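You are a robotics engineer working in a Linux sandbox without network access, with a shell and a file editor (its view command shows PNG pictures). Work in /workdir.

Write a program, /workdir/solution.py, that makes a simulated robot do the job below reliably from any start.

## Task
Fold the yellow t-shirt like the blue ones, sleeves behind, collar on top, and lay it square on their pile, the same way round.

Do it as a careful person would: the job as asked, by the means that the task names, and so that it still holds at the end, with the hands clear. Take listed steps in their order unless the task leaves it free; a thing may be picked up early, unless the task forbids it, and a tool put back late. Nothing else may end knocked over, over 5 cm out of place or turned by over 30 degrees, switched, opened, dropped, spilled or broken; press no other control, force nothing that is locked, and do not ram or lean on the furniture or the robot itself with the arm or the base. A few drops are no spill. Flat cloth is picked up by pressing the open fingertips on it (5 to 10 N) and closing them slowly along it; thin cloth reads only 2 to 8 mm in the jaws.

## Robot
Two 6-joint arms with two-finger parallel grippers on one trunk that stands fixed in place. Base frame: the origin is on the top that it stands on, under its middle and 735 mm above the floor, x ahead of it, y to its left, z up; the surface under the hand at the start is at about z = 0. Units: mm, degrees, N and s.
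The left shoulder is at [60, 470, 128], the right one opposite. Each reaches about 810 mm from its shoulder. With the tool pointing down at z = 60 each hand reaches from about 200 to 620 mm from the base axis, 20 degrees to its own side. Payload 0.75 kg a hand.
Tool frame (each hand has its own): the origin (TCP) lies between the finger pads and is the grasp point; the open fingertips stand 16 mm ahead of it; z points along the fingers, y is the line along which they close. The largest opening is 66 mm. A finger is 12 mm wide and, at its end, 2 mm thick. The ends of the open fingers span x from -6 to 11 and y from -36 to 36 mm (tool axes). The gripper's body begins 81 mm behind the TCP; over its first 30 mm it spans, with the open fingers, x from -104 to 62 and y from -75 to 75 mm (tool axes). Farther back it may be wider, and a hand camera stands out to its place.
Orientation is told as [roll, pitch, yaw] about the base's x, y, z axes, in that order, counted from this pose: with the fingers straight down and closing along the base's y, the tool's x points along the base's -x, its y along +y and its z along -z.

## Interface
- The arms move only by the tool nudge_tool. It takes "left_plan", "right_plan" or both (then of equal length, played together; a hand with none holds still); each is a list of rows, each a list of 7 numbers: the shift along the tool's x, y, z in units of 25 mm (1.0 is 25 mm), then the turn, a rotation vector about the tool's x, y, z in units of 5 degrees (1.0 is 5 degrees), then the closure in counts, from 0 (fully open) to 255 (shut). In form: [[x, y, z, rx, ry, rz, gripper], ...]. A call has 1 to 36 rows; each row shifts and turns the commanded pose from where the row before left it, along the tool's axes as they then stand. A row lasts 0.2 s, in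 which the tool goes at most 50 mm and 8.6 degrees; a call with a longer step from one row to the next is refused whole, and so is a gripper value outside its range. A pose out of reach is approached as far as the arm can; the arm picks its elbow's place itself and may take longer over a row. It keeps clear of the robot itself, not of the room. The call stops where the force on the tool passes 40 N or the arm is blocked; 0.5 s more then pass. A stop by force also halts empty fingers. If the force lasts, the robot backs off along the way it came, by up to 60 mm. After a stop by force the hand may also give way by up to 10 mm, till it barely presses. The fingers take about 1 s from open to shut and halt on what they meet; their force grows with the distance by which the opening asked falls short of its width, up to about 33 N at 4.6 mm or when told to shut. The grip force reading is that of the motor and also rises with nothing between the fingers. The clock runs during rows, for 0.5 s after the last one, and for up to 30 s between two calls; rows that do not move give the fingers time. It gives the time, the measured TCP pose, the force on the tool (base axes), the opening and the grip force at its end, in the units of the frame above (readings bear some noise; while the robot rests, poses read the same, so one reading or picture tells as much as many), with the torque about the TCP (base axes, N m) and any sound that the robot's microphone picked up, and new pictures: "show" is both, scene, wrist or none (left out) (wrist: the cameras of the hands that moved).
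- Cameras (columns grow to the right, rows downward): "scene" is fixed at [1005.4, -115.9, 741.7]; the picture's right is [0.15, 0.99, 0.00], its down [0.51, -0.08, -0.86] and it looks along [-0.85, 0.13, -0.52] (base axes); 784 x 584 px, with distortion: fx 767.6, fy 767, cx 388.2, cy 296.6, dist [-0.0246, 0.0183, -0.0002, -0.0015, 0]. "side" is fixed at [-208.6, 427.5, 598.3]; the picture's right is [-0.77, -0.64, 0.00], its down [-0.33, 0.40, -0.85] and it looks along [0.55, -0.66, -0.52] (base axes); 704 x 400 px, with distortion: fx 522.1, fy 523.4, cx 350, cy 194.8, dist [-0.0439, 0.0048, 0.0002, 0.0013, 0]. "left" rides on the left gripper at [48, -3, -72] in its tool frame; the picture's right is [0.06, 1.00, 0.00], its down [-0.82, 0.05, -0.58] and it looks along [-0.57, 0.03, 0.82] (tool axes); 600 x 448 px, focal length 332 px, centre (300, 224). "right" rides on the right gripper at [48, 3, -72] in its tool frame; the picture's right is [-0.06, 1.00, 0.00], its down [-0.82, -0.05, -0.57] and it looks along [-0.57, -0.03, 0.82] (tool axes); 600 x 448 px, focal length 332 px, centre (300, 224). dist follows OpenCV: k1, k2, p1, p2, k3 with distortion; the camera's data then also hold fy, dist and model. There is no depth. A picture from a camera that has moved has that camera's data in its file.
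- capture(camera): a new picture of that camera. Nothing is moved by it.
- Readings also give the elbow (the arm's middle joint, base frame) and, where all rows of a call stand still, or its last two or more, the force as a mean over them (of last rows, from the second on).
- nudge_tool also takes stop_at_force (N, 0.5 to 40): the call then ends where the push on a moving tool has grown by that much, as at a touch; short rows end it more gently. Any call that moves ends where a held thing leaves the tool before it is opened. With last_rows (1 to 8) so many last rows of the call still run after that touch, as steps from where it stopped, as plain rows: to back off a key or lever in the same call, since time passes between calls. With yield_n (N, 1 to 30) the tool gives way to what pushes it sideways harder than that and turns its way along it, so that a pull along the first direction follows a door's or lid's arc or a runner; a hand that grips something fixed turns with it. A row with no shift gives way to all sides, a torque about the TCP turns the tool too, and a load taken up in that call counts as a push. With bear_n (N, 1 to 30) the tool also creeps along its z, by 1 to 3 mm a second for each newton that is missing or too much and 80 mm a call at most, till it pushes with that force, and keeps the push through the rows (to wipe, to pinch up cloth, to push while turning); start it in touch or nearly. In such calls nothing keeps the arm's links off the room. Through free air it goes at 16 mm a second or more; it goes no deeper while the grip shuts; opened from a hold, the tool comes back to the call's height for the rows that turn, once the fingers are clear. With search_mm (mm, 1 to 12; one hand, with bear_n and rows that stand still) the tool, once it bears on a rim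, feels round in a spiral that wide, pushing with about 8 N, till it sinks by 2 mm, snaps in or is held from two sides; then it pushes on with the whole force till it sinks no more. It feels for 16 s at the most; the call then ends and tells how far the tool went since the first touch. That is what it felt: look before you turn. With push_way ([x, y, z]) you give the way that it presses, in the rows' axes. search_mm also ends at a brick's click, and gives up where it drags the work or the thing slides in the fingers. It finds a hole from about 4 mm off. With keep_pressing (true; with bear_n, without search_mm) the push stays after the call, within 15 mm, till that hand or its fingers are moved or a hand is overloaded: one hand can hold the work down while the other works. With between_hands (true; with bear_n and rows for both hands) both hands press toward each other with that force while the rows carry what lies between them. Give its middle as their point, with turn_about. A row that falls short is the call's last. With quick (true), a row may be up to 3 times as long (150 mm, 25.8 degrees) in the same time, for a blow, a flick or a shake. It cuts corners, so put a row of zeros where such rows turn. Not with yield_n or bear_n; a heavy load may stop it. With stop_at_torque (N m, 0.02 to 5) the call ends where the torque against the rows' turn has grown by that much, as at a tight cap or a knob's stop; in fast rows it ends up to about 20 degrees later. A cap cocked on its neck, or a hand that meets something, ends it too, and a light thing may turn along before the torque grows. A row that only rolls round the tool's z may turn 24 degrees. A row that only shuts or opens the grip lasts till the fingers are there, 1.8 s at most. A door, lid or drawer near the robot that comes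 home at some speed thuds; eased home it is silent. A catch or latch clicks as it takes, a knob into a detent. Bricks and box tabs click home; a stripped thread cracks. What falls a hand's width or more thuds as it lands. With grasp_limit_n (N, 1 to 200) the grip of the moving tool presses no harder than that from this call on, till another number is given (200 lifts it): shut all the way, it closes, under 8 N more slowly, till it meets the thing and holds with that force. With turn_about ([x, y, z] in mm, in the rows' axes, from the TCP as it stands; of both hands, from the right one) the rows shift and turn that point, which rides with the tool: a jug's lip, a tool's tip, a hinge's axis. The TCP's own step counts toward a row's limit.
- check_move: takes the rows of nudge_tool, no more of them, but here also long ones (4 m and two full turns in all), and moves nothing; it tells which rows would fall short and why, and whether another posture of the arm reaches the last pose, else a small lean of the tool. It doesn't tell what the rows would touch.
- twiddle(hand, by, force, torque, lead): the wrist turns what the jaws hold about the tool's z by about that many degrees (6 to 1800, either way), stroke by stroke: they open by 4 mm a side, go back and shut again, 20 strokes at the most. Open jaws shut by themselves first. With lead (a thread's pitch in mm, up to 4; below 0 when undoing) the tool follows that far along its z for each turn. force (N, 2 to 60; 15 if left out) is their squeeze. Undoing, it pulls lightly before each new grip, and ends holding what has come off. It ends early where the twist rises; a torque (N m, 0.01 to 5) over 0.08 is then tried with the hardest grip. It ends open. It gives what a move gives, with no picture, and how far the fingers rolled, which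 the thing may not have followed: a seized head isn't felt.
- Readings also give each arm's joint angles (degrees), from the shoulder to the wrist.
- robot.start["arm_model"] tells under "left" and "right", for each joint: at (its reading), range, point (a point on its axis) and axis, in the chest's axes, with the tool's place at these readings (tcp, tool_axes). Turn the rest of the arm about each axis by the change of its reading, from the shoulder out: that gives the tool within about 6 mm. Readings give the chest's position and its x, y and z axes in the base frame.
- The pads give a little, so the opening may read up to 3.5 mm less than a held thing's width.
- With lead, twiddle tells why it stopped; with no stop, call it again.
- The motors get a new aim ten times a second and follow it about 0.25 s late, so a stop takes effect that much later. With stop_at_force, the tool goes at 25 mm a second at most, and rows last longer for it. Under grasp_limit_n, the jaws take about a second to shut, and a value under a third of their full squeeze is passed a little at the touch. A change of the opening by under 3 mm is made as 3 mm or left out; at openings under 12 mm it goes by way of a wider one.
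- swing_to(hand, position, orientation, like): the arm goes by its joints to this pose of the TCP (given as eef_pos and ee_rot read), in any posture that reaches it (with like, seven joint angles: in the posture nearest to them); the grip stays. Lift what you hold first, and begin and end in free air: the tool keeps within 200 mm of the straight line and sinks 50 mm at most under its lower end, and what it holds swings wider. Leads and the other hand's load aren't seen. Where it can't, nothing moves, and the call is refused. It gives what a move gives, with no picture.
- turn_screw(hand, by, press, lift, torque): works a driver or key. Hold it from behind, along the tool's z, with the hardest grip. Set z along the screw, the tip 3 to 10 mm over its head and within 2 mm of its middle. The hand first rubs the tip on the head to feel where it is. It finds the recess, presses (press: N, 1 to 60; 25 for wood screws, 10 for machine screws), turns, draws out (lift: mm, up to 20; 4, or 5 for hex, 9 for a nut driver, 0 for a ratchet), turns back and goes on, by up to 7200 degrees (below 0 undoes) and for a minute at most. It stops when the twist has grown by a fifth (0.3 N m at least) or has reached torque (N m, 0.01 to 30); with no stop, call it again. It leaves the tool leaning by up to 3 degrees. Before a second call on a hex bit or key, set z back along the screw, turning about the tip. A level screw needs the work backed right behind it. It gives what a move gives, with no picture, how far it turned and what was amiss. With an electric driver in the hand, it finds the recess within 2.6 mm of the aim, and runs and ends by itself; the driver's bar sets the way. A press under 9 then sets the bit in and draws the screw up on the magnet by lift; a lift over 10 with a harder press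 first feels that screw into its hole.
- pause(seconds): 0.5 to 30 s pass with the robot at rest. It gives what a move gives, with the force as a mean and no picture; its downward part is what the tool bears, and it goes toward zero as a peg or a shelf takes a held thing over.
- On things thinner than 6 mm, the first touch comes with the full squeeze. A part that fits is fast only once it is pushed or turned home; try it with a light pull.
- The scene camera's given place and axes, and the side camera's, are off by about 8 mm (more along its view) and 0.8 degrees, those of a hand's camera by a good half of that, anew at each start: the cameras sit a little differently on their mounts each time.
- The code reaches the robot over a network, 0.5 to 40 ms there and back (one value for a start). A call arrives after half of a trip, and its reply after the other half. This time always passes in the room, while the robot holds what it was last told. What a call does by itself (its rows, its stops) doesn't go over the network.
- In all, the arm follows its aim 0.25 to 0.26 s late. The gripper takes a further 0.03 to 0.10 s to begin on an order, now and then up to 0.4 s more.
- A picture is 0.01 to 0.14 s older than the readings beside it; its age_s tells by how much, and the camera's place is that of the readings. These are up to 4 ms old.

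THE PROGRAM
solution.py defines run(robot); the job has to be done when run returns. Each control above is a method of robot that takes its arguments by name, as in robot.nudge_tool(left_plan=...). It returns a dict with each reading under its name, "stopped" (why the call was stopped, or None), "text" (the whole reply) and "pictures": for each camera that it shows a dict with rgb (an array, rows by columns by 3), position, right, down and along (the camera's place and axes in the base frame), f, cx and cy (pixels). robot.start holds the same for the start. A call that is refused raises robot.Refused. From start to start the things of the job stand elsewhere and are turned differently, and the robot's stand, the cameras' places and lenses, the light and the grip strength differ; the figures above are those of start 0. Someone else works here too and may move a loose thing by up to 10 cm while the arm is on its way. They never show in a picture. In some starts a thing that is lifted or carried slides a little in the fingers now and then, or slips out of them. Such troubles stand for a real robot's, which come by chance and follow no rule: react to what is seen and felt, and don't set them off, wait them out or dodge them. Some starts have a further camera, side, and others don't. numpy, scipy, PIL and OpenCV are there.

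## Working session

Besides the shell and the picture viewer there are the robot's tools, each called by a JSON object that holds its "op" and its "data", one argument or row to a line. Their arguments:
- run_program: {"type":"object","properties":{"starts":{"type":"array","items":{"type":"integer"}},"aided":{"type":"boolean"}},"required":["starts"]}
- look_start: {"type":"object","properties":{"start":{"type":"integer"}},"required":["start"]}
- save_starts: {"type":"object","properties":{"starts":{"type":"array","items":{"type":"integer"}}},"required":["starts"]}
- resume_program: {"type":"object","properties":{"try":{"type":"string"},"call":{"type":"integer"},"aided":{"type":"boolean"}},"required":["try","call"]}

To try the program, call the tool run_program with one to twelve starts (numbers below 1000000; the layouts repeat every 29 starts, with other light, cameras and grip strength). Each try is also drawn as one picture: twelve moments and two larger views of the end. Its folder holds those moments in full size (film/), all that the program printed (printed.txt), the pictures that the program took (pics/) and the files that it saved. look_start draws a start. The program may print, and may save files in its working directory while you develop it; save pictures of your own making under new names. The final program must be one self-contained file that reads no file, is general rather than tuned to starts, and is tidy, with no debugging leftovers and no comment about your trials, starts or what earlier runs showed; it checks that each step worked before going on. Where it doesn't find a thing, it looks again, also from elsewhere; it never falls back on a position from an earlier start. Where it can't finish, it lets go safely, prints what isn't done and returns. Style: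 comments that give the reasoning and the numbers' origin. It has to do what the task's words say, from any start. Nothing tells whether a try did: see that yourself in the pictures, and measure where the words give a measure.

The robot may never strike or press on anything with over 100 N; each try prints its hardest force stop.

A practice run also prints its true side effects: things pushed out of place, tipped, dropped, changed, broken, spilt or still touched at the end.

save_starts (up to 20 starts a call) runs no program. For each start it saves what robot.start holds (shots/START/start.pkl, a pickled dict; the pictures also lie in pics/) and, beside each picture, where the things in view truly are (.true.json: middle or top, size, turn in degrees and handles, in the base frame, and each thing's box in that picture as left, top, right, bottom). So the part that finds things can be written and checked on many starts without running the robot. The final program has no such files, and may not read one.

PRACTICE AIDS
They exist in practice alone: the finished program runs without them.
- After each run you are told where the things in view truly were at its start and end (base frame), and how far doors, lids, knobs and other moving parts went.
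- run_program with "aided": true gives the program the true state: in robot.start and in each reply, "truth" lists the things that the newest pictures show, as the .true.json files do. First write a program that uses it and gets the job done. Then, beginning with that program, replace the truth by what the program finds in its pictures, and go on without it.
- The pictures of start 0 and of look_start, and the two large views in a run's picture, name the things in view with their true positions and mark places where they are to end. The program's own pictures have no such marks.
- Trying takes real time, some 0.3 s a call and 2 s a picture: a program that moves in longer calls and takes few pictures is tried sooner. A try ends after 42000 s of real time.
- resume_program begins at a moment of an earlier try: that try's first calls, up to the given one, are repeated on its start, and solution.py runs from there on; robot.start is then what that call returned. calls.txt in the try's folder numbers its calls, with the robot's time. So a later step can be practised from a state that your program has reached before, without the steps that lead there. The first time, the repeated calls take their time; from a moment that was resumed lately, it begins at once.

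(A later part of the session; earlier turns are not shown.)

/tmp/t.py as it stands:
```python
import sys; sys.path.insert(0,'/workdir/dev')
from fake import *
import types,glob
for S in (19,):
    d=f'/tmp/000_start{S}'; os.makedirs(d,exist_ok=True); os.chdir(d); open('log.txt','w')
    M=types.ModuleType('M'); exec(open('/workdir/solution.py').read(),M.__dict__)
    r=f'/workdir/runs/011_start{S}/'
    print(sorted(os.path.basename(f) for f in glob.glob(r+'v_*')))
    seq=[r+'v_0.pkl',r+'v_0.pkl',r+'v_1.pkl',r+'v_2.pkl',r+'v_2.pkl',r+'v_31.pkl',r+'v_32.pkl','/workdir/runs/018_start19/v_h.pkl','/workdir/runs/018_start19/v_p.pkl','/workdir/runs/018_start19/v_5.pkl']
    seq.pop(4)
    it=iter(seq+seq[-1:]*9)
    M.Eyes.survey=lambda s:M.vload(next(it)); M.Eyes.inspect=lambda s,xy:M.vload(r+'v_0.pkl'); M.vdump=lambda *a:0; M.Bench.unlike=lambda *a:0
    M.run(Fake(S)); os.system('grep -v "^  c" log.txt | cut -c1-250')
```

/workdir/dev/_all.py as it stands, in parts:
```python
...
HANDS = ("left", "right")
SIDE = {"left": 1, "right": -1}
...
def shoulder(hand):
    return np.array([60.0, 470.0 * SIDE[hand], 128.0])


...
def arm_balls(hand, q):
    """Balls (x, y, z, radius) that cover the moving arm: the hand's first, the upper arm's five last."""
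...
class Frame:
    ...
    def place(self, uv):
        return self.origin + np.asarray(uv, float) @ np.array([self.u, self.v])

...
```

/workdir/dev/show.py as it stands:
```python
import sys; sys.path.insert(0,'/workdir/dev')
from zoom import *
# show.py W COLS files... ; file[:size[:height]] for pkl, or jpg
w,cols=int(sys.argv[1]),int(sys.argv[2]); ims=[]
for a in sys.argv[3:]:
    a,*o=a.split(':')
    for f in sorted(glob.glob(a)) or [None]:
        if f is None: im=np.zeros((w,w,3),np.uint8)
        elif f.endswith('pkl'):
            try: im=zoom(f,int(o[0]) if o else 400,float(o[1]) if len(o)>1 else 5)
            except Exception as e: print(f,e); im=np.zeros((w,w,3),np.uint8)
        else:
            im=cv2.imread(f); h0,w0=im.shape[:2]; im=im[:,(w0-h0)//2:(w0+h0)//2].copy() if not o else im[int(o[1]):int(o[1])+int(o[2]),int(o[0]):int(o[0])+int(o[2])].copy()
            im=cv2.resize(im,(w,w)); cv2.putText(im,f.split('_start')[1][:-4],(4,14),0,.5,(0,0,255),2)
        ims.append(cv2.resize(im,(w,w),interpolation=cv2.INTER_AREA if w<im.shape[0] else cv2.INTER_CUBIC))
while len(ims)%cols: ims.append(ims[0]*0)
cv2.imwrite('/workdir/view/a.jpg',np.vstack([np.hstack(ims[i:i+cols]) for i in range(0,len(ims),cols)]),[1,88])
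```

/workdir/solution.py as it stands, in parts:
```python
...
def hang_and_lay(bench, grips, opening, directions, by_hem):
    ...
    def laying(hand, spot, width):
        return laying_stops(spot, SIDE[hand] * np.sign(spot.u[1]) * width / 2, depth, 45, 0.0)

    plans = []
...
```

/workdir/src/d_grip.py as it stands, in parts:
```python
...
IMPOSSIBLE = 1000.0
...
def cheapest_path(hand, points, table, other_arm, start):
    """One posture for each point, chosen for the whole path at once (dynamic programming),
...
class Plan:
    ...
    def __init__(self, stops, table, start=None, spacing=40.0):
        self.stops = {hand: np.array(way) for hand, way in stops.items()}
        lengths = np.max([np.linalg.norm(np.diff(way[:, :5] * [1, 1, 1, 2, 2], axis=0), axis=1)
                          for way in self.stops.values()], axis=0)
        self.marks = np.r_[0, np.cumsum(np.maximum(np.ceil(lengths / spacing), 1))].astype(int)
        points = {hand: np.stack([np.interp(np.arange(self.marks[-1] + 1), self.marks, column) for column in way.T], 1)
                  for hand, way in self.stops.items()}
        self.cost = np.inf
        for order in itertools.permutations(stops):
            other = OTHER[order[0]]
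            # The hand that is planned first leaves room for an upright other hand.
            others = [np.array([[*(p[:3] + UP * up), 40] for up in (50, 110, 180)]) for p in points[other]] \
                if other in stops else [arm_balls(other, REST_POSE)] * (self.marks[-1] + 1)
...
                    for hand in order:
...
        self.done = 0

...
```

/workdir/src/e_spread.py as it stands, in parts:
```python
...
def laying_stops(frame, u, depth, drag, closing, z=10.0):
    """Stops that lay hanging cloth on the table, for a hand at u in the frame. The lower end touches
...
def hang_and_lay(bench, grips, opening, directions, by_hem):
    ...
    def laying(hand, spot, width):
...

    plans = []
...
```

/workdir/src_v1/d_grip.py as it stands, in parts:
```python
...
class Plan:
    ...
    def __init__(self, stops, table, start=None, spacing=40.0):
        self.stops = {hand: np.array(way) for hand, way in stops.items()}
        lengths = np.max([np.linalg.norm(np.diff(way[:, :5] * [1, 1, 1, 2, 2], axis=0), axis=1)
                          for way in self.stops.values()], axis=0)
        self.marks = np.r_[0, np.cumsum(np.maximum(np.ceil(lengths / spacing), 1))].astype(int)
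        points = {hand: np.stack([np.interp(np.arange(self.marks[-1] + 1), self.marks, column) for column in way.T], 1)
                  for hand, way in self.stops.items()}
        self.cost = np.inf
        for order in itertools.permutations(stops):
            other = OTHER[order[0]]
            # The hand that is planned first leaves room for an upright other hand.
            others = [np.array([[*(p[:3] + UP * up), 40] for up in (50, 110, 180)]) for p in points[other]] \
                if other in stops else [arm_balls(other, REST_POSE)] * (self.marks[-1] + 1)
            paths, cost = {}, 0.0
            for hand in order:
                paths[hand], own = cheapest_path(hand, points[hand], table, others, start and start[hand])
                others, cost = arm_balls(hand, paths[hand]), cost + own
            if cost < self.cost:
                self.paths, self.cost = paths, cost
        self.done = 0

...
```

```bash
cd /workdir && python3 - <<'E'
def sub(f,a,b):
    s=open(f).read(); assert s.count(a)==1,(f,a,s.count(a)); open(f,'w').write(s.replace(a,b))
sub('src/d_grip.py','''            paths, cost = {}, 0.0
            for hand in order:
                paths[hand], own = cheapest_path(hand, points[hand], table, others, start and start[hand])
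                others, cost = arm_balls(hand, paths[hand]), cost + own
            if cost < self.cost:
                self.paths, self.cost = paths, cost
''','''            paths, costs = {}, {}
            # If the second hand then finds no room, the first one gives way in a second round.
            for again in range(len(order)):
                if not again or IMPOSSIBLE <= costs[order[1]] and costs[order[0]] < IMPOSSIBLE:
                    for hand in order:
                        paths[hand], costs[hand] = cheapest_path(hand, points[hand], table, others, start and start[hand])
                        others = arm_balls(hand, paths[hand])
            if sum(costs.values()) < self.cost:
                self.paths, self.cost = paths, sum(costs.values())
''')
sub('src/e_spread.py','''        return laying_stops(spot, SIDE[hand] * np.sign(spot.u[1]) * width / 2, depth, 45, 0.0)
''','''        # The wrists cannot bend far enough within 135 mm of a shoulder's axis.
        us = {h: SIDE[h] * np.sign(spot.u[1]) * width / 2 for h in HANDS}
        drag = next((d for d in (45, 25, 5) if all(np.linalg.norm(spot.place((u, depth + d)) - shoulder(h)[:2]) > 135
                                                    for h, u in us.items())), -15)
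        return laying_stops(spot, us[hand], depth, drag, 0.0)
''')
E
python3 dev/nominal.py 10; bash dev/mk.sh dev/e11.py && python3 /tmp/t.py | tail -8
```

```text
10 pile [ 249. -233.] -12 edge 562 | lay [510.  30.] 170 c53 | run [390. -15.] 0 drag 6 | lr107 l4 lr91 lr50 r19
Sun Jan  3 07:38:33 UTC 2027
DRAG [243.  82.] -171 -> [380. 393.] -179 [[327.0, 174.0], [327.0, 200.0], [312.0, 253.0], [300.0, 321.0], [310.0, 389.0], [362.0, 445.0], [475.0, 474.0]] [-171. -166. -152. -141. -140. -152. -179.]
PLAN 13 {'left': array([327., 174.])}
UNLIKE 0
PINCH {'left': 3.0}
LOOK 8 stack call 69 area 480 print 115 block 206 228 [108. 126. 128. 122.] 0.82 None
LOOK 9 run call 69 area 217 print 37 block 135 155 [77. 96. 75. 87.] 0.78 None
END [-343.   75.] -16 [-420.  -17.] [-259.  163.]
['v_0.pkl', 'v_1.pkl', 'v_2.pkl', 'v_31.pkl', 'v_32.pkl', 'v_4.pkl', 'v_5.pkl', 'v_pile.pkl']
```

{"op": "run_program", "data": {
  "starts": [0,1,3,4,8,9,10,11,13,19,20,26],
  "aided": true
}}

```text
start 0: the program ran to its end; ended at 327 s after 178 calls; force stops 1, the hardest at 55 N; side effects: none; picture: runs/019_start0/film.png
truly, at the start (base frame, mm): yellow t-shirt middle [210.0, -41.0, 31.0], its own corners (two of the hem, then the upper outer ends) [[180.0, -57.0, 8.0], [206.0, -60.0, 1.0], [280.0, -119.0, 1.0], [169.0, 54.0, 2.0]], the middle of its top edge [251.0, -18.0, 2.0], 21% lying open; folded blue t-shirt middle [271.0, -322.0, 31.0], turned -55.0 degrees; folded blue t-shirt middle [274.0, -322.0, 10.0], turned -56.0 degrees
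truly, at the end (base frame, mm): yellow t-shirt middle [244.0, -341.0, 51.0], its own corners (two of the hem, then the upper outer ends) [[222.0, -223.0, 16.0], [324.0, -338.0, 43.0], [283.0, -300.0, 58.0], [270.0, -276.0, 54.0]], the middle of its top edge [350.0, -268.0, 44.0], 35% lying open; folded blue t-shirt middle [273.0, -346.0, 31.0], turned -56.0 degrees; folded blue t-shirt middle [275.0, -332.0, 10.0], turned -57.0 degrees

start 1: the program ran to its end; ended at 325 s after 179 calls; force stops 0; side effects: none; picture: runs/019_start1/film.png
truly, at the start (base frame, mm): yellow t-shirt middle [304.0, 53.0, 31.0], its own corners (two of the hem, then the upper outer ends) [[338.0, 52.0, 8.0], [316.0, 68.0, 1.0], [278.0, 153.0, 1.0], [295.0, -51.0, 2.0]], the middle of its top edge [257.0, 51.0, 2.0], 21% lying open; folded blue t-shirt middle [315.0, 444.0, 31.0], turned 82.0 degrees; folded blue t-shirt middle [313.0, 446.0, 10.0], turned 81.0 degrees
truly, at the end (base frame, mm): yellow t-shirt middle [343.0, 425.0, 49.0], its own corners (two of the hem, then the upper outer ends) [[286.0, 351.0, 9.0], [263.0, 472.0, 49.0], [304.0, 428.0, 63.0], [276.0, 399.0, 44.0]], the middle of its top edge [221.0, 426.0, 45.0], 30% lying open; folded blue t-shirt middle [330.0, 477.0, 31.0], turned 76.0 degrees; folded blue t-shirt middle [316.0, 455.0, 10.0], turned 80.0 degrees

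start 3: the program ran to its end; ended at 401 s after 226 calls; force stops 0; side effects: none; picture: runs/019_start3/film.png
truly, at the start (base frame, mm): yellow t-shirt middle [149.0, 183.0, 31.0], its own corners (two of the hem, then the upper outer ends) [[120.0, 166.0, 8.0], [146.0, 164.0, 1.0], [221.0, 107.0, 1.0], [106.0, 277.0, 2.0]], the middle of its top edge [190.0, 207.0, 2.0], 22% lying open; folded blue t-shirt middle [167.0, -238.0, 31.0], turned -70.0 degrees; folded blue t-shirt middle [170.0, -239.0, 10.0], turned -71.0 degrees
truly, at the end (base frame, mm): yellow t-shirt middle [160.0, -252.0, 51.0], its own corners (two of the hem, then the upper outer ends) [[214.0, -146.0, 46.0], [282.0, -320.0, 18.0], [192.0, -247.0, 51.0], [175.0, -195.0, 51.0]], the middle of its top edge [277.0, -234.0, 43.0], 32% lying open; folded blue t-shirt middle [165.0, -242.0, 31.0], turned -70.0 degrees; folded blue t-shirt middle [170.0, -240.0, 10.0], turned -71.0 degrees

start 4: the program ran to its end; ended at 283 s after 162 calls; force stops 0; side effects: none; picture: runs/019_start4/film.png
truly, at the start (base frame, mm): yellow t-shirt middle [321.0, 76.0, 31.0], its own corners (two of the hem, then the upper outer ends) [[354.0, 82.0, 8.0], [330.0, 93.0, 1.0], [280.0, 172.0, 1.0], [328.0, -27.0, 2.0]], the middle of its top edge [274.0, 68.0, 2.0], 22% lying open; folded blue t-shirt middle [321.0, 482.0, 31.0], turned 55.0 degrees; folded blue t-shirt middle [320.0, 485.0, 10.0], turned 54.0 degrees
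truly, at the end (base frame, mm): yellow t-shirt middle [305.0, 15.0, 9.0], its own corners (two of the hem, then the upper outer ends) [[87.0, -12.0, 27.0], [89.0, 51.0, 18.0], [384.0, 36.0, 10.0], [382.0, -13.0, 18.0]], the middle of its top edge [505.0, 18.0, 2.0], 47% lying open; folded blue t-shirt middle [321.0, 482.0, 31.0], turned 55.0 degrees; folded blue t-shirt middle [320.0, 485.0, 10.0], turned 54.0 degrees

start 8: the program ran to its end; ended at 321 s after 191 calls; force stops 0; side effects: none; picture: runs/019_start8/film.png
truly, at the start (base frame, mm): yellow t-shirt middle [364.0, -190.0, 31.0], its own corners (two of the hem, then the upper outer ends) [[397.0, -193.0, 8.0], [377.0, -176.0, 1.0], [344.0, -88.0, 1.0], [349.0, -293.0, 2.0]], the middle of its top edge [317.0, -189.0, 2.0], 22% lying open; folded blue t-shirt middle [254.0, 247.0, 31.0], turned 56.0 degrees; folded blue t-shirt middle [253.0, 251.0, 10.0], turned 55.0 degrees
truly, at the end (base frame, mm): yellow t-shirt middle [298.0, -47.0, 8.0], its own corners (two of the hem, then the upper outer ends) [[105.0, -100.0, 23.0], [83.0, -56.0, 15.0], [378.0, -30.0, 7.0], [408.0, -55.0, 24.0]], the middle of its top edge [496.0, -25.0, 2.0], 52% lying open; folded blue t-shirt middle [254.0, 247.0, 31.0], turned 56.0 degrees; folded blue t-shirt middle [253.0, 251.0, 10.0], turned 55.0 degrees

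start 9: the program ran to its end; ended at 216 s after 127 calls; force stops 0; side effects: none; picture: runs/019_start9/film.png
truly, at the start (base frame, mm): yellow t-shirt middle [205.0, 213.0, 31.0], its own corners (two of the hem, then the upper outer ends) [[171.0, 216.0, 8.0], [192.0, 199.0, 1.0], [224.0, 111.0, 1.0], [221.0, 316.0, 2.0]], the middle of its top edge [252.0, 211.0, 2.0], 21% lying open; folded blue t-shirt middle [161.0, -188.0, 31.0], turned -112.0 degrees; folded blue t-shirt middle [163.0, -191.0, 10.0], turned -113.0 degrees
truly, at the end (base frame, mm): yellow t-shirt middle [357.0, 92.0, 10.0], its own corners (two of the hem, then the upper outer ends) [[534.0, 54.0, 14.0], [541.0, 13.0, 14.0], [278.0, 140.0, 16.0], [223.0, 124.0, 13.0]], the middle of its top edge [165.0, 149.0, 2.0], 47% lying open; folded blue t-shirt middle [161.0, -188.0, 31.0], turned -112.0 degrees; folded blue t-shirt middle [163.0, -191.0, 10.0], turned -113.0 degrees

start 10: the program ran to its end; ended at 190 s after 107 calls; force stops 0; side effects: none; picture: runs/019_start10/film.png
truly, at the start (base frame, mm): yellow t-shirt middle [216.0, 73.0, 31.0], its own corners (two of the hem, then the upper outer ends) [[192.0, 50.0, 8.0], [218.0, 54.0, 1.0], [305.0, 18.0, 1.0], [151.0, 153.0, 2.0]], the middle of its top edge [249.0, 106.0, 2.0], 22% lying open; folded blue t-shirt middle [249.0, -233.0, 31.0], turned -102.0 degrees; folded blue t-shirt middle [251.0, -236.0, 10.0], turned -103.0 degrees
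truly, at the end (base frame, mm): yellow t-shirt middle [327.0, 63.0, 10.0], its own corners (two of the hem, then the upper outer ends) [[547.0, 137.0, 4.0], [524.0, 25.0, 12.0], [240.0, 50.0, 16.0], [225.0, 69.0, 43.0]], the middle of its top edge [129.0, 96.0, 2.0], 51% lying open; folded blue t-shirt middle [250.0, -237.0, 31.0], turned -101.0 degrees; folded blue t-shirt middle [251.0, -237.0, 10.0], turned -103.0 degrees

start 11: the program ran to its end; ended at 350 s after 199 calls; force stops 0; side effects: none; picture: runs/019_start11/film.png
truly, at the start (base frame, mm): yellow t-shirt middle [291.0, -48.0, 31.0], its own corners (two of the hem, then the upper outer ends) [[321.0, -32.0, 8.0], [294.0, -29.0, 1.0], [221.0, 29.0, 1.0], [332.0, -142.0, 2.0]], the middle of its top edge [250.0, -71.0, 2.0], 21% lying open; folded blue t-shirt middle [286.0, 370.0, 31.0], turned 113.0 degrees; folded blue t-shirt middle [283.0, 371.0, 10.0], turned 112.0 degrees
truly, at the end (base frame, mm): yellow t-shirt middle [317.0, 369.0, 52.0], its own corners (two of the hem, then the upper outer ends) [[277.0, 280.0, 45.0], [237.0, 373.0, 45.0], [266.0, 339.0, 56.0], [291.0, 315.0, 53.0]], the middle of its top edge [200.0, 308.0, 43.0], 32% lying open; folded blue t-shirt middle [287.0, 392.0, 31.0], turned 111.0 degrees; folded blue t-shirt middle [284.0, 375.0, 10.0], turned 112.0 degrees

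start 13: the program ran to its end; ended at 415 s after 224 calls; force stops 0; side effects: none; picture: runs/019_start13/film.png
truly, at the start (base frame, mm): yellow t-shirt middle [131.0, 150.0, 31.0], its own corners (two of the hem, then the upper outer ends) [[98.0, 147.0, 8.0], [121.0, 134.0, 1.0], [167.0, 52.0, 1.0], [130.0, 254.0, 2.0]], the middle of its top edge [178.0, 156.0, 2.0], 21% lying open; folded blue t-shirt middle [152.0, -234.0, 31.0], turned -66.0 degrees; folded blue t-shirt middle [156.0, -235.0, 10.0], turned -67.0 degrees
truly, at the end (base frame, mm): yellow t-shirt middle [132.0, -241.0, 52.0], its own corners (two of the hem, then the upper outer ends) [[125.0, -135.0, 10.0], [197.0, -239.0, 57.0], [161.0, -268.0, 54.0], [192.0, -170.0, 43.0]], the middle of its top edge [265.0, -199.0, 43.0], 34% lying open; folded blue t-shirt middle [151.0, -246.0, 31.0], turned -67.0 degrees; folded blue t-shirt middle [155.0, -237.0, 10.0], turned -67.0 degrees

start 19: the program ran to its end; ended at 194 s after 108 calls; force stops 0; side effects: none; picture: runs/019_start19/film.png
truly, at the start (base frame, mm): yellow t-shirt middle [313.0, 55.0, 31.0], its own corners (two of the hem, then the upper outer ends) [[343.0, 70.0, 8.0], [317.0, 74.0, 1.0], [245.0, 134.0, 1.0], [352.0, -41.0, 2.0]], the middle of its top edge [272.0, 33.0, 2.0], 22% lying open; folded blue t-shirt middle [380.0, 393.0, 31.0], turned 91.0 degrees; folded blue t-shirt middle [377.0, 396.0, 10.0], turned 90.0 degrees
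truly, at the end (base frame, mm): yellow t-shirt middle [292.0, 7.0, 9.0], its own corners (two of the hem, then the upper outer ends) [[106.0, -6.0, 10.0], [83.0, 27.0, 17.0], [386.0, -33.0, 9.0], [409.0, 42.0, 24.0]], the middle of its top edge [496.0, 11.0, 2.0], 49% lying open; folded blue t-shirt middle [380.0, 393.0, 31.0], turned 91.0 degrees; folded blue t-shirt middle [377.0, 396.0, 10.0], turned 90.0 degrees

start 20: the program ran to its end; ended at 359 s after 198 calls; force stops 0; side effects: none; picture: runs/019_start20/film.png
truly, at the start (base frame, mm): yellow t-shirt middle [257.0, -32.0, 31.0], its own corners (two of the hem, then the upper outer ends) [[291.0, -33.0, 8.0], [269.0, -17.0, 1.0], [231.0, 69.0, 1.0], [248.0, -136.0, 2.0]], the middle of its top edge [210.0, -33.0, 2.0], 22% lying open; folded blue t-shirt middle [303.0, 320.0, 31.0], turned 112.0 degrees; folded blue t-shirt middle [300.0, 321.0, 10.0], turned 110.0 degrees
truly, at the end (base frame, mm): yellow t-shirt middle [322.0, 315.0, 49.0], its own corners (two of the hem, then the upper outer ends) [[256.0, 239.0, 28.0], [239.0, 322.0, 57.0], [300.0, 271.0, 48.0], [270.0, 316.0, 58.0]], the middle of its top edge [210.0, 290.0, 43.0], 26% lying open; folded blue t-shirt middle [293.0, 377.0, 31.0], turned 101.0 degrees; folded blue t-shirt middle [295.0, 350.0, 10.0], turned 105.0 degrees

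start 26: the program ran to its end; ended at 245 s after 139 calls; force stops 0; side effects: none; picture: runs/019_start26/film.png
truly, at the start (base frame, mm): yellow t-shirt middle [127.0, 161.0, 31.0], its own corners (two of the hem, then the upper outer ends) [[94.0, 150.0, 8.0], [120.0, 143.0, 1.0], [181.0, 72.0, 1.0], [104.0, 261.0, 2.0]], the middle of its top edge [171.0, 176.0, 2.0], 21% lying open; folded blue t-shirt middle [179.0, -118.0, 31.0], turned -89.0 degrees
truly, at the end (base frame, mm): yellow t-shirt middle [360.0, 141.0, 8.0], its own corners (two of the hem, then the upper outer ends) [[534.0, 60.0, 12.0], [542.0, 40.0, 32.0], [270.0, 163.0, 18.0], [270.0, 234.0, 20.0]], the middle of its top edge [180.0, 213.0, 2.0], 47% lying open; folded blue t-shirt middle [179.0, -118.0, 31.0], turned -89.0 degrees; folded blue t-shirt middle [182.0, -120.0, 10.0], turned -90.0 degrees
```

```bash
cd /workdir && for s in 0 4 9 10; do echo "== $s"; grep -v "^  c" runs/019_start$s/log.txt | grep -v "^UNLIKE 0.0$" | cut -c1-210 | grep -v "^  File\|^    \|Traceback"; done; grep -h UNLIKE runs/019_*/log.txt | sort | uniq -c | tr '\n' ' '; python3 dev/show.py 400 4 $(for s in 0 1 3 4 8 9 10 11 13 19 20 26; do f=$(ls runs/019_start$s/v_[0-9]*.pkl | tail -1); case $f in *run.pkl) echo $f:400:50;; *) echo $f:520:8;; esac; done)
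```

```text
== 0
PILE [ 269. -323.] 35 188.1979980129368 224.32658589035387 34.0 [[-54.0, -682.0], [664.0, 604.0]]
LOOK 1 open_out call 18 area 287 print 65 block 157 186 [ 91.  98.  87. 123.] 0.73 [[[102, 21, 19], [125, -75, 74], [295, -135, 2], [287, 30, 5]], [251, -18, 2], 101.0]
FIT_FLAT [ 396. -146.] 148 108.7 (0.1s)
LAY_SPOT [150.  15.] 0 (0.3s)
PLAN 56 {'left': array([116.,  10.]), 'right': array([ 288., -123.])}
PINCH {'left': 3.7, 'right': 3.1}
PULL_TAUT 434 (0.2s)
LAY_SPOT [550.  15.] 180 (0.3s)
LOOK 2 open_out call 46 area 957 print 43 block 264 323 [137. 237. 159. 228.] 0.7 [[[567, 241, 16], [297, 166, 12], [333, -132, 2], [617, -137, 2]], [416, 34, 2], 30.0]
FIT_FLAT [401. 208.] -65 29.1 (0.1s)
LAY_SPOT [520.  15.] 170 (0.2s)
PLAN 50 {'left': array([314., 150.]), 'right': array([ 347., -112.])}
PINCH {'left': 2.2, 'right': 2.5}
PULL_TAUT 302 (0.0s)
LAY_SPOT [520.  15.] 170 (0.2s)
LOOK 3 open_out call 71 area 1334 print 0 block 314 408 [217. 208. 185. 228.] 0.76 [[[223, 244, 6], [175, -154, 4], [510, -135, 9], [569, 167, 6]], [128, 85, 2], 33.0]
FIT_FLAT [553.  12.] 172 7.0 (0.1s)
LOOSE_ENDS [[-203.0, 323.0], [-151.0, 35.0]] (0.0s)
PLAN 80 {'left': array([ 205., -143.]), 'right': array([ 497., -132.])}
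PINCH {'left': 1.9, 'right': 2.8}
LOOK 4 fold_side call 90 area 979 print 0 block 233 415 [151. 226. 120. 215.] 0.82 [[[223, 244, 6], [158, -15, 7], [547, -47, 8], [573, 171, 6]], [133, 82, 2], 34.0]
FIT_FLAT [560.  16.] 173 7.3 (0.0s)
LOOSE_ENDS [] (0.0s)
LOOSE_ENDS [[173.0, 318.0], [151.0, 17.0]] (0.0s)
PLAN 4 {'left': array([267., 229.])}
PINCH {'left': 3.7}
LOOK 5 fold_side call 107 area 765 print 0 block 183 419 [ 97. 225.  99. 218.] 0.88 [[[170, 142, 9], [164, -40, 13], [548, -48, 8], [563, 136, 6]], [133, 65, 2], 51.0]
FIT_FLAT [557.  29.] 175 6.5 (0.0s)
LOOSE_ENDS [] (0.0s)
PLAN 63 {'right': array([545., -27.]), 'left': array([565., 119.])}
PINCH {'left': 1.9, 'right': 1.9}
LOOK 6 fold_in_half call 129 area 429 print 0 block 205 207 [106. 115. 106. 107.] 0.92 [[[150, 155, 21], [155, -48, 8], [330, -59, 17], [344, 140, 14]], [131, 63, 2], 48.0]
RUN_UP_SPOT [345. -45.] 15 (2.5s)
PLAN 52 {'right': array([329., -37.]), 'left': array([337., 127.])}
PINCH {'left': 7.8, 'right': 6.2}
LOOK 7 turn_over call 150 area 491 print 74 block 216 224 [121. 114. 118. 123.] 0.87 [[[388, 63, 10], [193, 24, 26], [252, -177, 26], [433, -132, 4]], [436, -22, 2], 41.0]
DRAG [322. -44.] 15 -> [ 269. -323.] 35 [[257.0, -160.0], [262.0, -188.0], [264.0, -237.0], [264.0, -297.0], [262.0, -360.0], [257.0, -415.0], [248.0, -454.0]] [15. 20. 27. 32. 35. 36. 35.]
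PLAN 9 {'right': array([ 257., -160.])}
PINCH {'right': 6.2}
TROUBLE Trouble('a hand could not follow its path') ['stack', 'drag2', 'drag', 'lay_down', 'follow']
LOOK 8 stack call 172 area 658 print 144 block 262 263 [152. 136. 141. 154.] 0.77 [[[211, -208, 13], [108, -336, 47], [253, -480, 53], [401, -355, 52]], [350, -268, 44], 76.0]
LOOK 9 run call 178 area 484 print 88 block 214 227 [113. 117. 114. 122.] 0.89 [[[211, -208, 13], [108, -336, 47], [253, -480, 53], [401, -355, 52]], [350, -268, 44], 76.0]
END [  5. -16.] 8 [-113. -143.] [116. 113.]
== 4
PILE [336. 467.] 144 187.12847509513875 226.40339061579942 34.0 [[-216.0, -582.0], [508.0, 684.0]]
LOOK 1 open_out call 18 area 260 print 43 block 147 175 [ 85.  93.  85. 121.] 0.71 [[[402, -18, 19], [411, 81, 74], [271, 193, 2], [220, 46, 1]], [274, 68, 2], 101.0]
FIT_FLAT [168. 222.] -47 113.1 (0.1s)
LAY_SPOT [150. -15.] 0 (0.3s)
PLAN 51 {'left': array([279., 168.]), 'right': array([395.,  -2.])}
PINCH {'left': 4.0, 'right': 2.8}
PULL_TAUT 423 (0.2s)
LAY_SPOT [150. -15.] 0 (0.3s)
LOOK 2 open_out call 47 area 890 print 53 block 265 301 [151. 240. 137. 193.] 0.72 [[[373, -138, 12], [402, 158, 11], [131, 216, 7], [124, -191, 2]], [292, 16, 2], 33.0]
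FIT_FLAT [309. 176.] -114 33.5 (0.1s)
LAY_SPOT [100.   0.] 0 (0.2s)
PLAN 60 {'left': array([388., 125.]), 'right': array([ 368., -116.])}
PINCH {'right': 2.5, 'left': 3.4}
PULL_TAUT 285 (0.0s)
LAY_SPOT [100.   0.] 0 (0.2s)
LOOK 3 open_out call 69 area 1284 print 0 block 297 408 [214. 205. 203. 227.] 0.71 [[[86, -135, 14], [416, -202, 8], [429, 220, 5], [93, 168, 3]], [504, 0, 2], 32.0]
FIT_FLAT [71. 10.] -1 8.1 (0.1s)
LAY_SPOT [100.   0.] 0 (0.2s)
PLAN 64 {'left': array([ 92., 141.]), 'right': array([  82., -113.])}
PINCH {'left': 2.2, 'right': 2.5}
PULL_TAUT 293 (0.0s)
LAY_SPOT [100.   0.] 0 (0.2s)
LOOK 4 open_out call 91 area 1326 print 0 block 303 414 [210. 211. 190. 222.] 0.77 [[[106, -170, 10], [472, -152, 1], [446, 186, 1], [72, 124, 7]], [514, 20, 1], 29.0]
FIT_FLAT [ 86. -21.] 5 5.2 (0.1s)
LOOSE_ENDS [[-202.0, 309.0], [-137.0, 16.0]] (0.0s)
PLAN 68 {'left': array([375., 208.]), 'right': array([ 90., 117.])}
PINCH {'right': 0.0, 'left': 2.5}
TROUBLE Trouble('a pinch came up empty') ['fold_side', 'pinch2', 'pinch']
LOOK 5 fold_side call 107 area 1345 print 0 block 307 415 [203. 211. 191. 223.] 0.79 [[[103, -170, 10], [472, -152, 1], [433, 196, 3], [71, 137, 3]], [513, 21, 1], 29.0]
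FIT_FLAT [ 85. -15.] 4 3.5 (0.0s)
LOOSE_ENDS [[-193.0, 312.0], [-139.0, 15.0]] (0.0s)
PLAN 65 {'left': array([382., 201.]), 'right': array([ 90., 124.])}
PINCH {'right': 0.0, 'left': 3.7}
TROUBLE Trouble('a pinch came up empty') ['fold_side', 'pinch2', 'pinch']
LOOK 6 fold_side call 123 area 1328 print 0 block 303 416 [204. 212. 190. 224.] 0.77 [[[92, -156, 10], [458, -161, 1], [435, 198, 3], [76, 125, 2]], [510, 22, 2], 29.0]
FIT_FLAT [82.  1.] 2 3.9 (0.0s)
LOOSE_ENDS [[-190.0, 306.0], [-113.0, 17.0]] (0.0s)
PLAN 57 {'left': array([382., 200.]), 'right': array([ 95., 114.])}
PINCH {'right': 4.3, 'left': 3.7}
LOOK 7 fold_side call 143 area 969 print 0 block 222 424 [114. 216. 151. 222.] 0.84 [[[95, -161, 10], [466, -148, 1], [481, 111, 8], [84, 60, 10]], [507, 20, 2], 31.0]
FIT_FLAT [80. -4.] 3 4.6 (0.0s)
LOOSE_ENDS [] (0.0s)
LOOSE_ENDS [[177.0, 306.0], [146.0, 21.0]] (0.0s)
PLAN 128 {'right': array([ 393., -167.]), 'left': array([ 107., -149.])}
PINCH {'left': 3.4, 'right': 4.0}
LOOK 8 fold_side call 162 area 621 print 0 block 148 421 [ 82. 220.  82. 220.] 0.86 [[[78, -53, 3], [497, -67, 10], [484, 116, 8], [86, 63, 9]], [505, 18, 2], 33.0]
FIT_FLAT [79. -2.] 3 5.0 (0.0s)
LOOSE_ENDS [] (0.0s)
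<run_path>.Trouble: the sides are not folded straight

== 9
PILE [ 157. -186.] -21 187.16087795416388 222.22937435968527 34.0 [[-56.0, -642.0], [658.0, 698.0]]
LOOK 1 open_out call 18 area 304 print 68 block 156 191 [ 91. 125.  88. 108.] 0.73 [[[146, 323, 19], [116, 229, 74], [228, 89, 2], [310, 221, 1]], [252, 211, 2], 101.0]
FIT_FLAT [168. 420.] -80 106.7 (0.1s)
LAY_SPOT [560.  30.] 170 (0.3s)
PLAN 49 {'left': array([145., 309.]), 'right': array([225., 103.])}
UNLIKE 0.03
PINCH {'right': 3.9, 'left': 2.7}
PULL_TAUT 433 (0.2s)
LAY_SPOT [560.  30.] 170 (0.3s)
LOOK 2 open_out call 46 area 949 print 46 block 263 322 [135. 219. 142. 252.] 0.73 [[[345, 214, 13], [304, -79, 11], [569, -172, 9], [615, 255, 2]], [439, 55, 2], 31.0]
FIT_FLAT [459. 238.] -82 30.3 (0.1s)
LAY_SPOT [540.  30.] 160 (0.2s)
PLAN 77 {'left': array([353., 194.]), 'right': array([321., -63.])}
PINCH {'left': 2.4, 'right': 2.6}
PULL_TAUT 299 (0.0s)
LAY_SPOT [540.  30.] 160 (0.2s)
LOOK 3 open_out call 70 area 1276 print 0 block 308 407 [184. 226. 194. 207.] 0.78 [[[287, 314, 10], [187, -46, 10], [499, -117, 11], [614, 168, 9]], [166, 170, 2], 34.0]
FIT_FLAT [565.  18.] 159 7.6 (0.1s)
LOOSE_ENDS [[-189.0, 291.0], [-146.0, 33.0]] (0.0s)
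PLAN 61 {'left': array([225., -53.]), 'right': array([ 482., -107.])}
PINCH {'left': 2.9, 'right': 3.4}
LOOK 4 fold_side call 89 area 974 print 0 block 229 423 [149. 222. 119. 215.] 0.83 [[[288, 313, 10], [159, 99, 19], [557, -42, 2], [619, 172, 2]], [168, 166, 2], 45.0]
FIT_FLAT [573.  23.] 161 5.4 (0.0s)
LOOSE_ENDS [] (0.0s)
LOOSE_ENDS [[180.0, 321.0], [148.0, 22.0]] (0.0s)
PLAN 3 {'left': array([325., 295.])}
PINCH {'left': 2.7}
LOOK 5 fold_side call 109 area 740 print 0 block 167 421 [144. 216.  87. 214.] 0.74 [[[173, 198, 2], [160, 82, 20], [558, -41, 2], [573, 187, 2]], [165, 149, 2], 51.0]
FIT_FLAT [573.  33.] 164 4.5 (0.0s)
LOOSE_ENDS [[138.0, 52.0]] (0.0s)
PLAN 13 {'left': array([561., 179.])}
PINCH {'left': 2.0}
LOOK 6 fold_side call 127 area 669 print 0 block 159 424 [ 85. 219.  84. 217.] 0.91 [[[209, 219, 13], [160, 82, 20], [558, -41, 2], [591, 85, 11]], [165, 149, 2], 51.0]
FIT_FLAT [574.  33.] 164 4.8 (0.0s)
LOOSE_ENDS [] (0.0s)
<run_path>.Trouble: the sides are not folded straight

== 10
PILE [ 249. -228.] -10 188.97091640196953 222.63956560940238 31.0 [[-56.0, -686.0], [660.0, 698.0]]
LOOK 1 open_out call 18 area 280 print 54 block 153 188 [ 86. 128.  90. 101.] 0.7 [[[281, 156, 1], [95, 103, 19], [145, 17, 74], [324, 6, 2]], [249, 106, 2], 101.0]
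FIT_FLAT [426.  43.] 170 108.0 (0.1s)
LAY_SPOT [550.  15.] 170 (0.3s)
PLAN 54 {'left': array([104.,  89.]), 'right': array([314.,  20.])}
PINCH {'left': 2.2, 'right': 4.7}
PULL_TAUT 407 (0.2s)
LAY_SPOT [540.  15.] 170 (0.3s)
LOOK 2 open_out call 45 area 915 print 34 block 255 348 [132. 220. 152. 237.] 0.71 [[[327, 181, 4], [305, -127, 11], [528, -196, 3], [608, 199, 11]], [397, 35, 2], 34.0]
FIT_FLAT [ 386. -138.] 63 30.4 (0.1s)
LAY_SPOT [520.  30.] 170 (0.2s)
PLAN 52 {'left': array([336., 163.]), 'right': array([ 321., -104.])}
PINCH {'left': 2.5, 'right': 2.8}
PULL_TAUT 305 (0.0s)
LAY_SPOT [520.  30.] 170 (0.2s)
LOOK 3 open_out call 69 area 1281 print 0 block 299 412 [189. 227. 190. 210.] 0.78 [[[222, 239, 15], [166, -114, 8], [517, -112, 17], [558, 186, 12]], [126, 101, 2], 33.0]
FIT_FLAT [552.  39.] 174 6.9 (0.1s)
LOOSE_ENDS [[-186.0, 313.0], [-142.0, 29.0]] (0.0s)
PLAN 78 {'left': array([ 221., -113.]), 'right': array([509., -99.])}
PINCH {'right': 2.2, 'left': 2.2}
LOOK 4 fold_side call 90 area 962 print 0 block 223 426 [151. 225. 115. 216.] 0.82 [[[222, 239, 15], [140, 2, 7], [547, -44, 4], [569, 181, 8]], [129, 97, 2], 35.0]
FIT_FLAT [556.  33.] 174 6.5 (0.0s)
LOOSE_ENDS [] (0.0s)
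LOOSE_ENDS [[184.0, 301.0], [152.0, 18.0]] (0.0s)
PLAN 4 {'left': array([275., 246.])}
PINCH {'left': 2.5}
LOOK 5 fold_side call 107 area 711 print 0 block 161 426 [116. 218.  84. 216.] 0.82 [[[132, 147, 2], [137, 1, 6], [548, -42, 3], [556, 159, 6]], [129, 96, 2], 48.0]
FIT_FLAT [556.  85.] 179 4.8 (0.0s)
LOOSE_ENDS [] (0.0s)
<run_path>.Trouble: the sides are not folded straight

    140 UNLIKE 0.0       2 UNLIKE 0.01       2 UNLIKE 0.03       2 UNLIKE 0.08 
```

View /workdir/view/a.jpg

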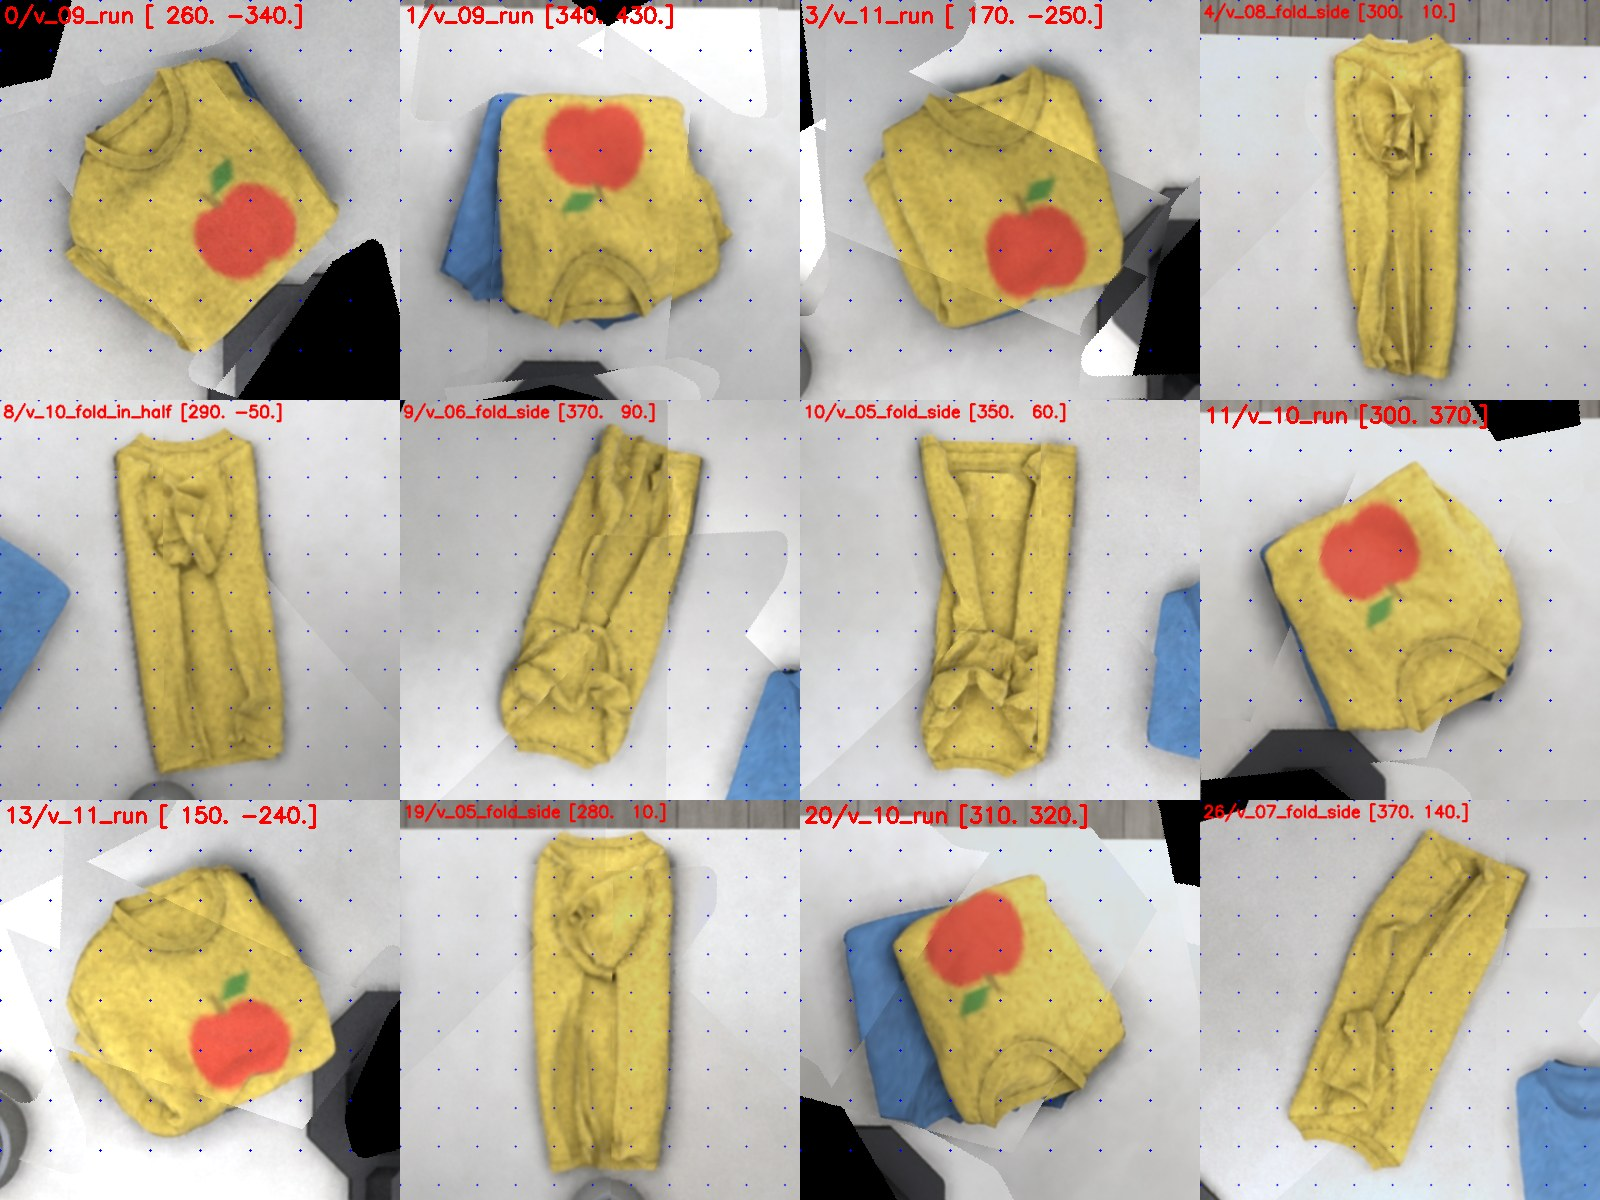

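```bash
cd /workdir && for s in 0 1 3 11 13 20; do grep "LOOK.*\(fold_in_half\|turn_over\)" runs/019_start$s/log.txt | cut -c1-100; grep "^DRAG\|^END\|TROUBLE" runs/019_start$s/log.txt | cut -c1-230; done; grep -B3 -A1 "TROUBLE" runs/019_start0/log.txt | cut -c1-330; python3 dev/show.py 330 6 $(for st in fold_side fold_in_half turn_over; do for s in 0 1 3 11 13 20; do f=$(ls runs/019_start$s/v_*_$st.pkl | tail -1); [ $st = fold_side ] && echo $f:480:10 || echo $f:330:14; done; done)
```

```text
LOOK 6 fold_in_half call 129 area 429 print 0 block 205 207 [106. 115. 106. 107.] 0.92 [[[150, 155, 
LOOK 7 turn_over call 150 area 491 print 74 block 216 224 [121. 114. 118. 123.] 0.87 [[[388, 63, 10]
DRAG [322. -44.] 15 -> [ 269. -323.] 35 [[257.0, -160.0], [262.0, -188.0], [264.0, -237.0], [264.0, -297.0], [262.0, -360.0], [257.0, -415.0], [248.0, -454.0]] [15. 20. 27. 32. 35. 36. 35.]
TROUBLE Trouble('a hand could not follow its path') ['stack', 'drag2', 'drag', 'lay_down', 'follow']
END [  5. -16.] 8 [-113. -143.] [116. 113.]
LOOK 6 fold_in_half call 128 area 406 print 0 block 191 211 [100. 109. 100. 115.] 0.91 [[[302, -73, 
LOOK 7 turn_over call 150 area 460 print 75 block 202 224 [114. 122. 110. 118.] 0.85 [[[265, -190, 9
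DRAG [268. -48.] -142 -> [320. 444.] 173 [[289.0, 72.0], [286.0, 118.0], [264.0, 204.0], [244.0, 309.0], [249.0, 410.0], [300.0, 485.0], [420.0, 513.0]] [-142. -138. -129. -126. -130. -146. -178.]
END [ -8. -16.] 10 [-121. -132.] [ 95. 107.]
LOOK 8 fold_in_half call 175 area 374 print 0 block 185 202 [ 95. 110.  95. 104.] 0.92 [[[299, 189, 
LOOK 9 turn_over call 195 area 468 print 74 block 213 218 [118. 113. 119. 118.] 0.85 [[[368, 130, 16
DRAG [279.  26.] 5 -> [ 166. -239.] 21 [[192.0, -56.0], [197.0, -102.0], [203.0, -142.0], [204.0, -180.0], [192.0, -222.0], [161.0, -274.0], [106.0, -342.0]] [ 5. 16. 25. 30. 32. 28. 21.]
END [9. 1.] -3 [-107. -113.] [124. 122.]
LOOK 7 fold_in_half call 147 area 372 print 0 block 181 205 [ 98. 106.  94. 110.] 0.9 [[[310, -92, 1
LOOK 8 turn_over call 170 area 446 print 80 block 200 223 [106. 122. 106. 115.] 0.89 [[[150, -31, 11
TROUBLE Trouble('a pinch came up empty') ['fold_side', 'pinch2', 'pinch']
DRAG [222.  85.] -163 -> [287. 374.] -156 [[291.0, 190.0], [290.0, 212.0], [276.0, 248.0], [262.0, 297.0], [261.0, 355.0], [283.0, 420.0], [342.0, 487.0]] [-163. -159. -150. -141. -138. -142. -154.]
END [-5. -8.] 3 [-119. -126.] [103. 116.]
LOOK 8 fold_in_half call 174 area 390 print 0 block 183 210 [105. 111.  95. 112.] 0.88 [[[152, 176, 
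LOOK 9 turn_over call 196 area 487 print 76 block 214 232 [124. 121. 114. 124.] 0.84 [[[190, 119, 10
DRAG [296.  20.] -9 -> [ 148. -236.] 25 [[195.0, -44.0], [181.0, -68.0], [166.0, -118.0], [151.0, -181.0], [135.0, -248.0], [118.0, -306.0], [100.0, -345.0]] [-9. -5.  5. 15. 22. 25. 25.]
END [-1.  1.] 3 [-119. -114.] [113. 124.]
LOOK 6 fold_in_half call 127 area 691 print 0 block 165 418 [ 87. 212.  87. 216.] 0.93 [[[64, -69, 2
LOOK 7 fold_in_half call 148 area 332 print 0 block 171 193 [ 88.  99.  90. 104.] 0.92 [[[305, -88, 
LOOK 8 turn_over call 169 area 372 print 80 block 174 211 [ 95. 113.  93. 110.] 0.89 [[[165, -44, 9]
TROUBLE Trouble('a pinch came up empty') ['until_done', 'act', 'pinch2', 'pinch']
DRAG [242.  49.] -171 -> [306. 318.] -158 [[322.0, 117.0], [322.0, 169.0], [296.0, 227.0], [264.0, 286.0], [251.0, 339.0], [278.0, 380.0], [369.0, 403.0]] [-171. -158. -139. -124. -119. -129. -157.]
END [-6. -5.] 3 [-100. -111.] [ 82. 108.]
  c163 t=300.7 (+1.3 sim, 15 real) 1 {'bear_n': 6.0} r:[258, -158, 23] F[1, 3, 10] w6.2 
PINCH {'right': 6.2}
  c164 t=305.2 (+4.5 sim, 54 real) 19  r:[250, -458, 59] F[1, -4, 5] w5.9 ['stopped in row 19 (right hand): the force on the tool passed its limit at 55 N (the readings are from after the stop); the commanded pose is now the m']
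TROUBLE Trouble('a hand could not follow its path') ['stack', 'drag2', 'drag', 'lay_down', 'follow']
  c165 t=306.1 (+0.9 sim, 12 real) 1  r:[249, -455, 58] F[3, -2, 2] w24.8 
```

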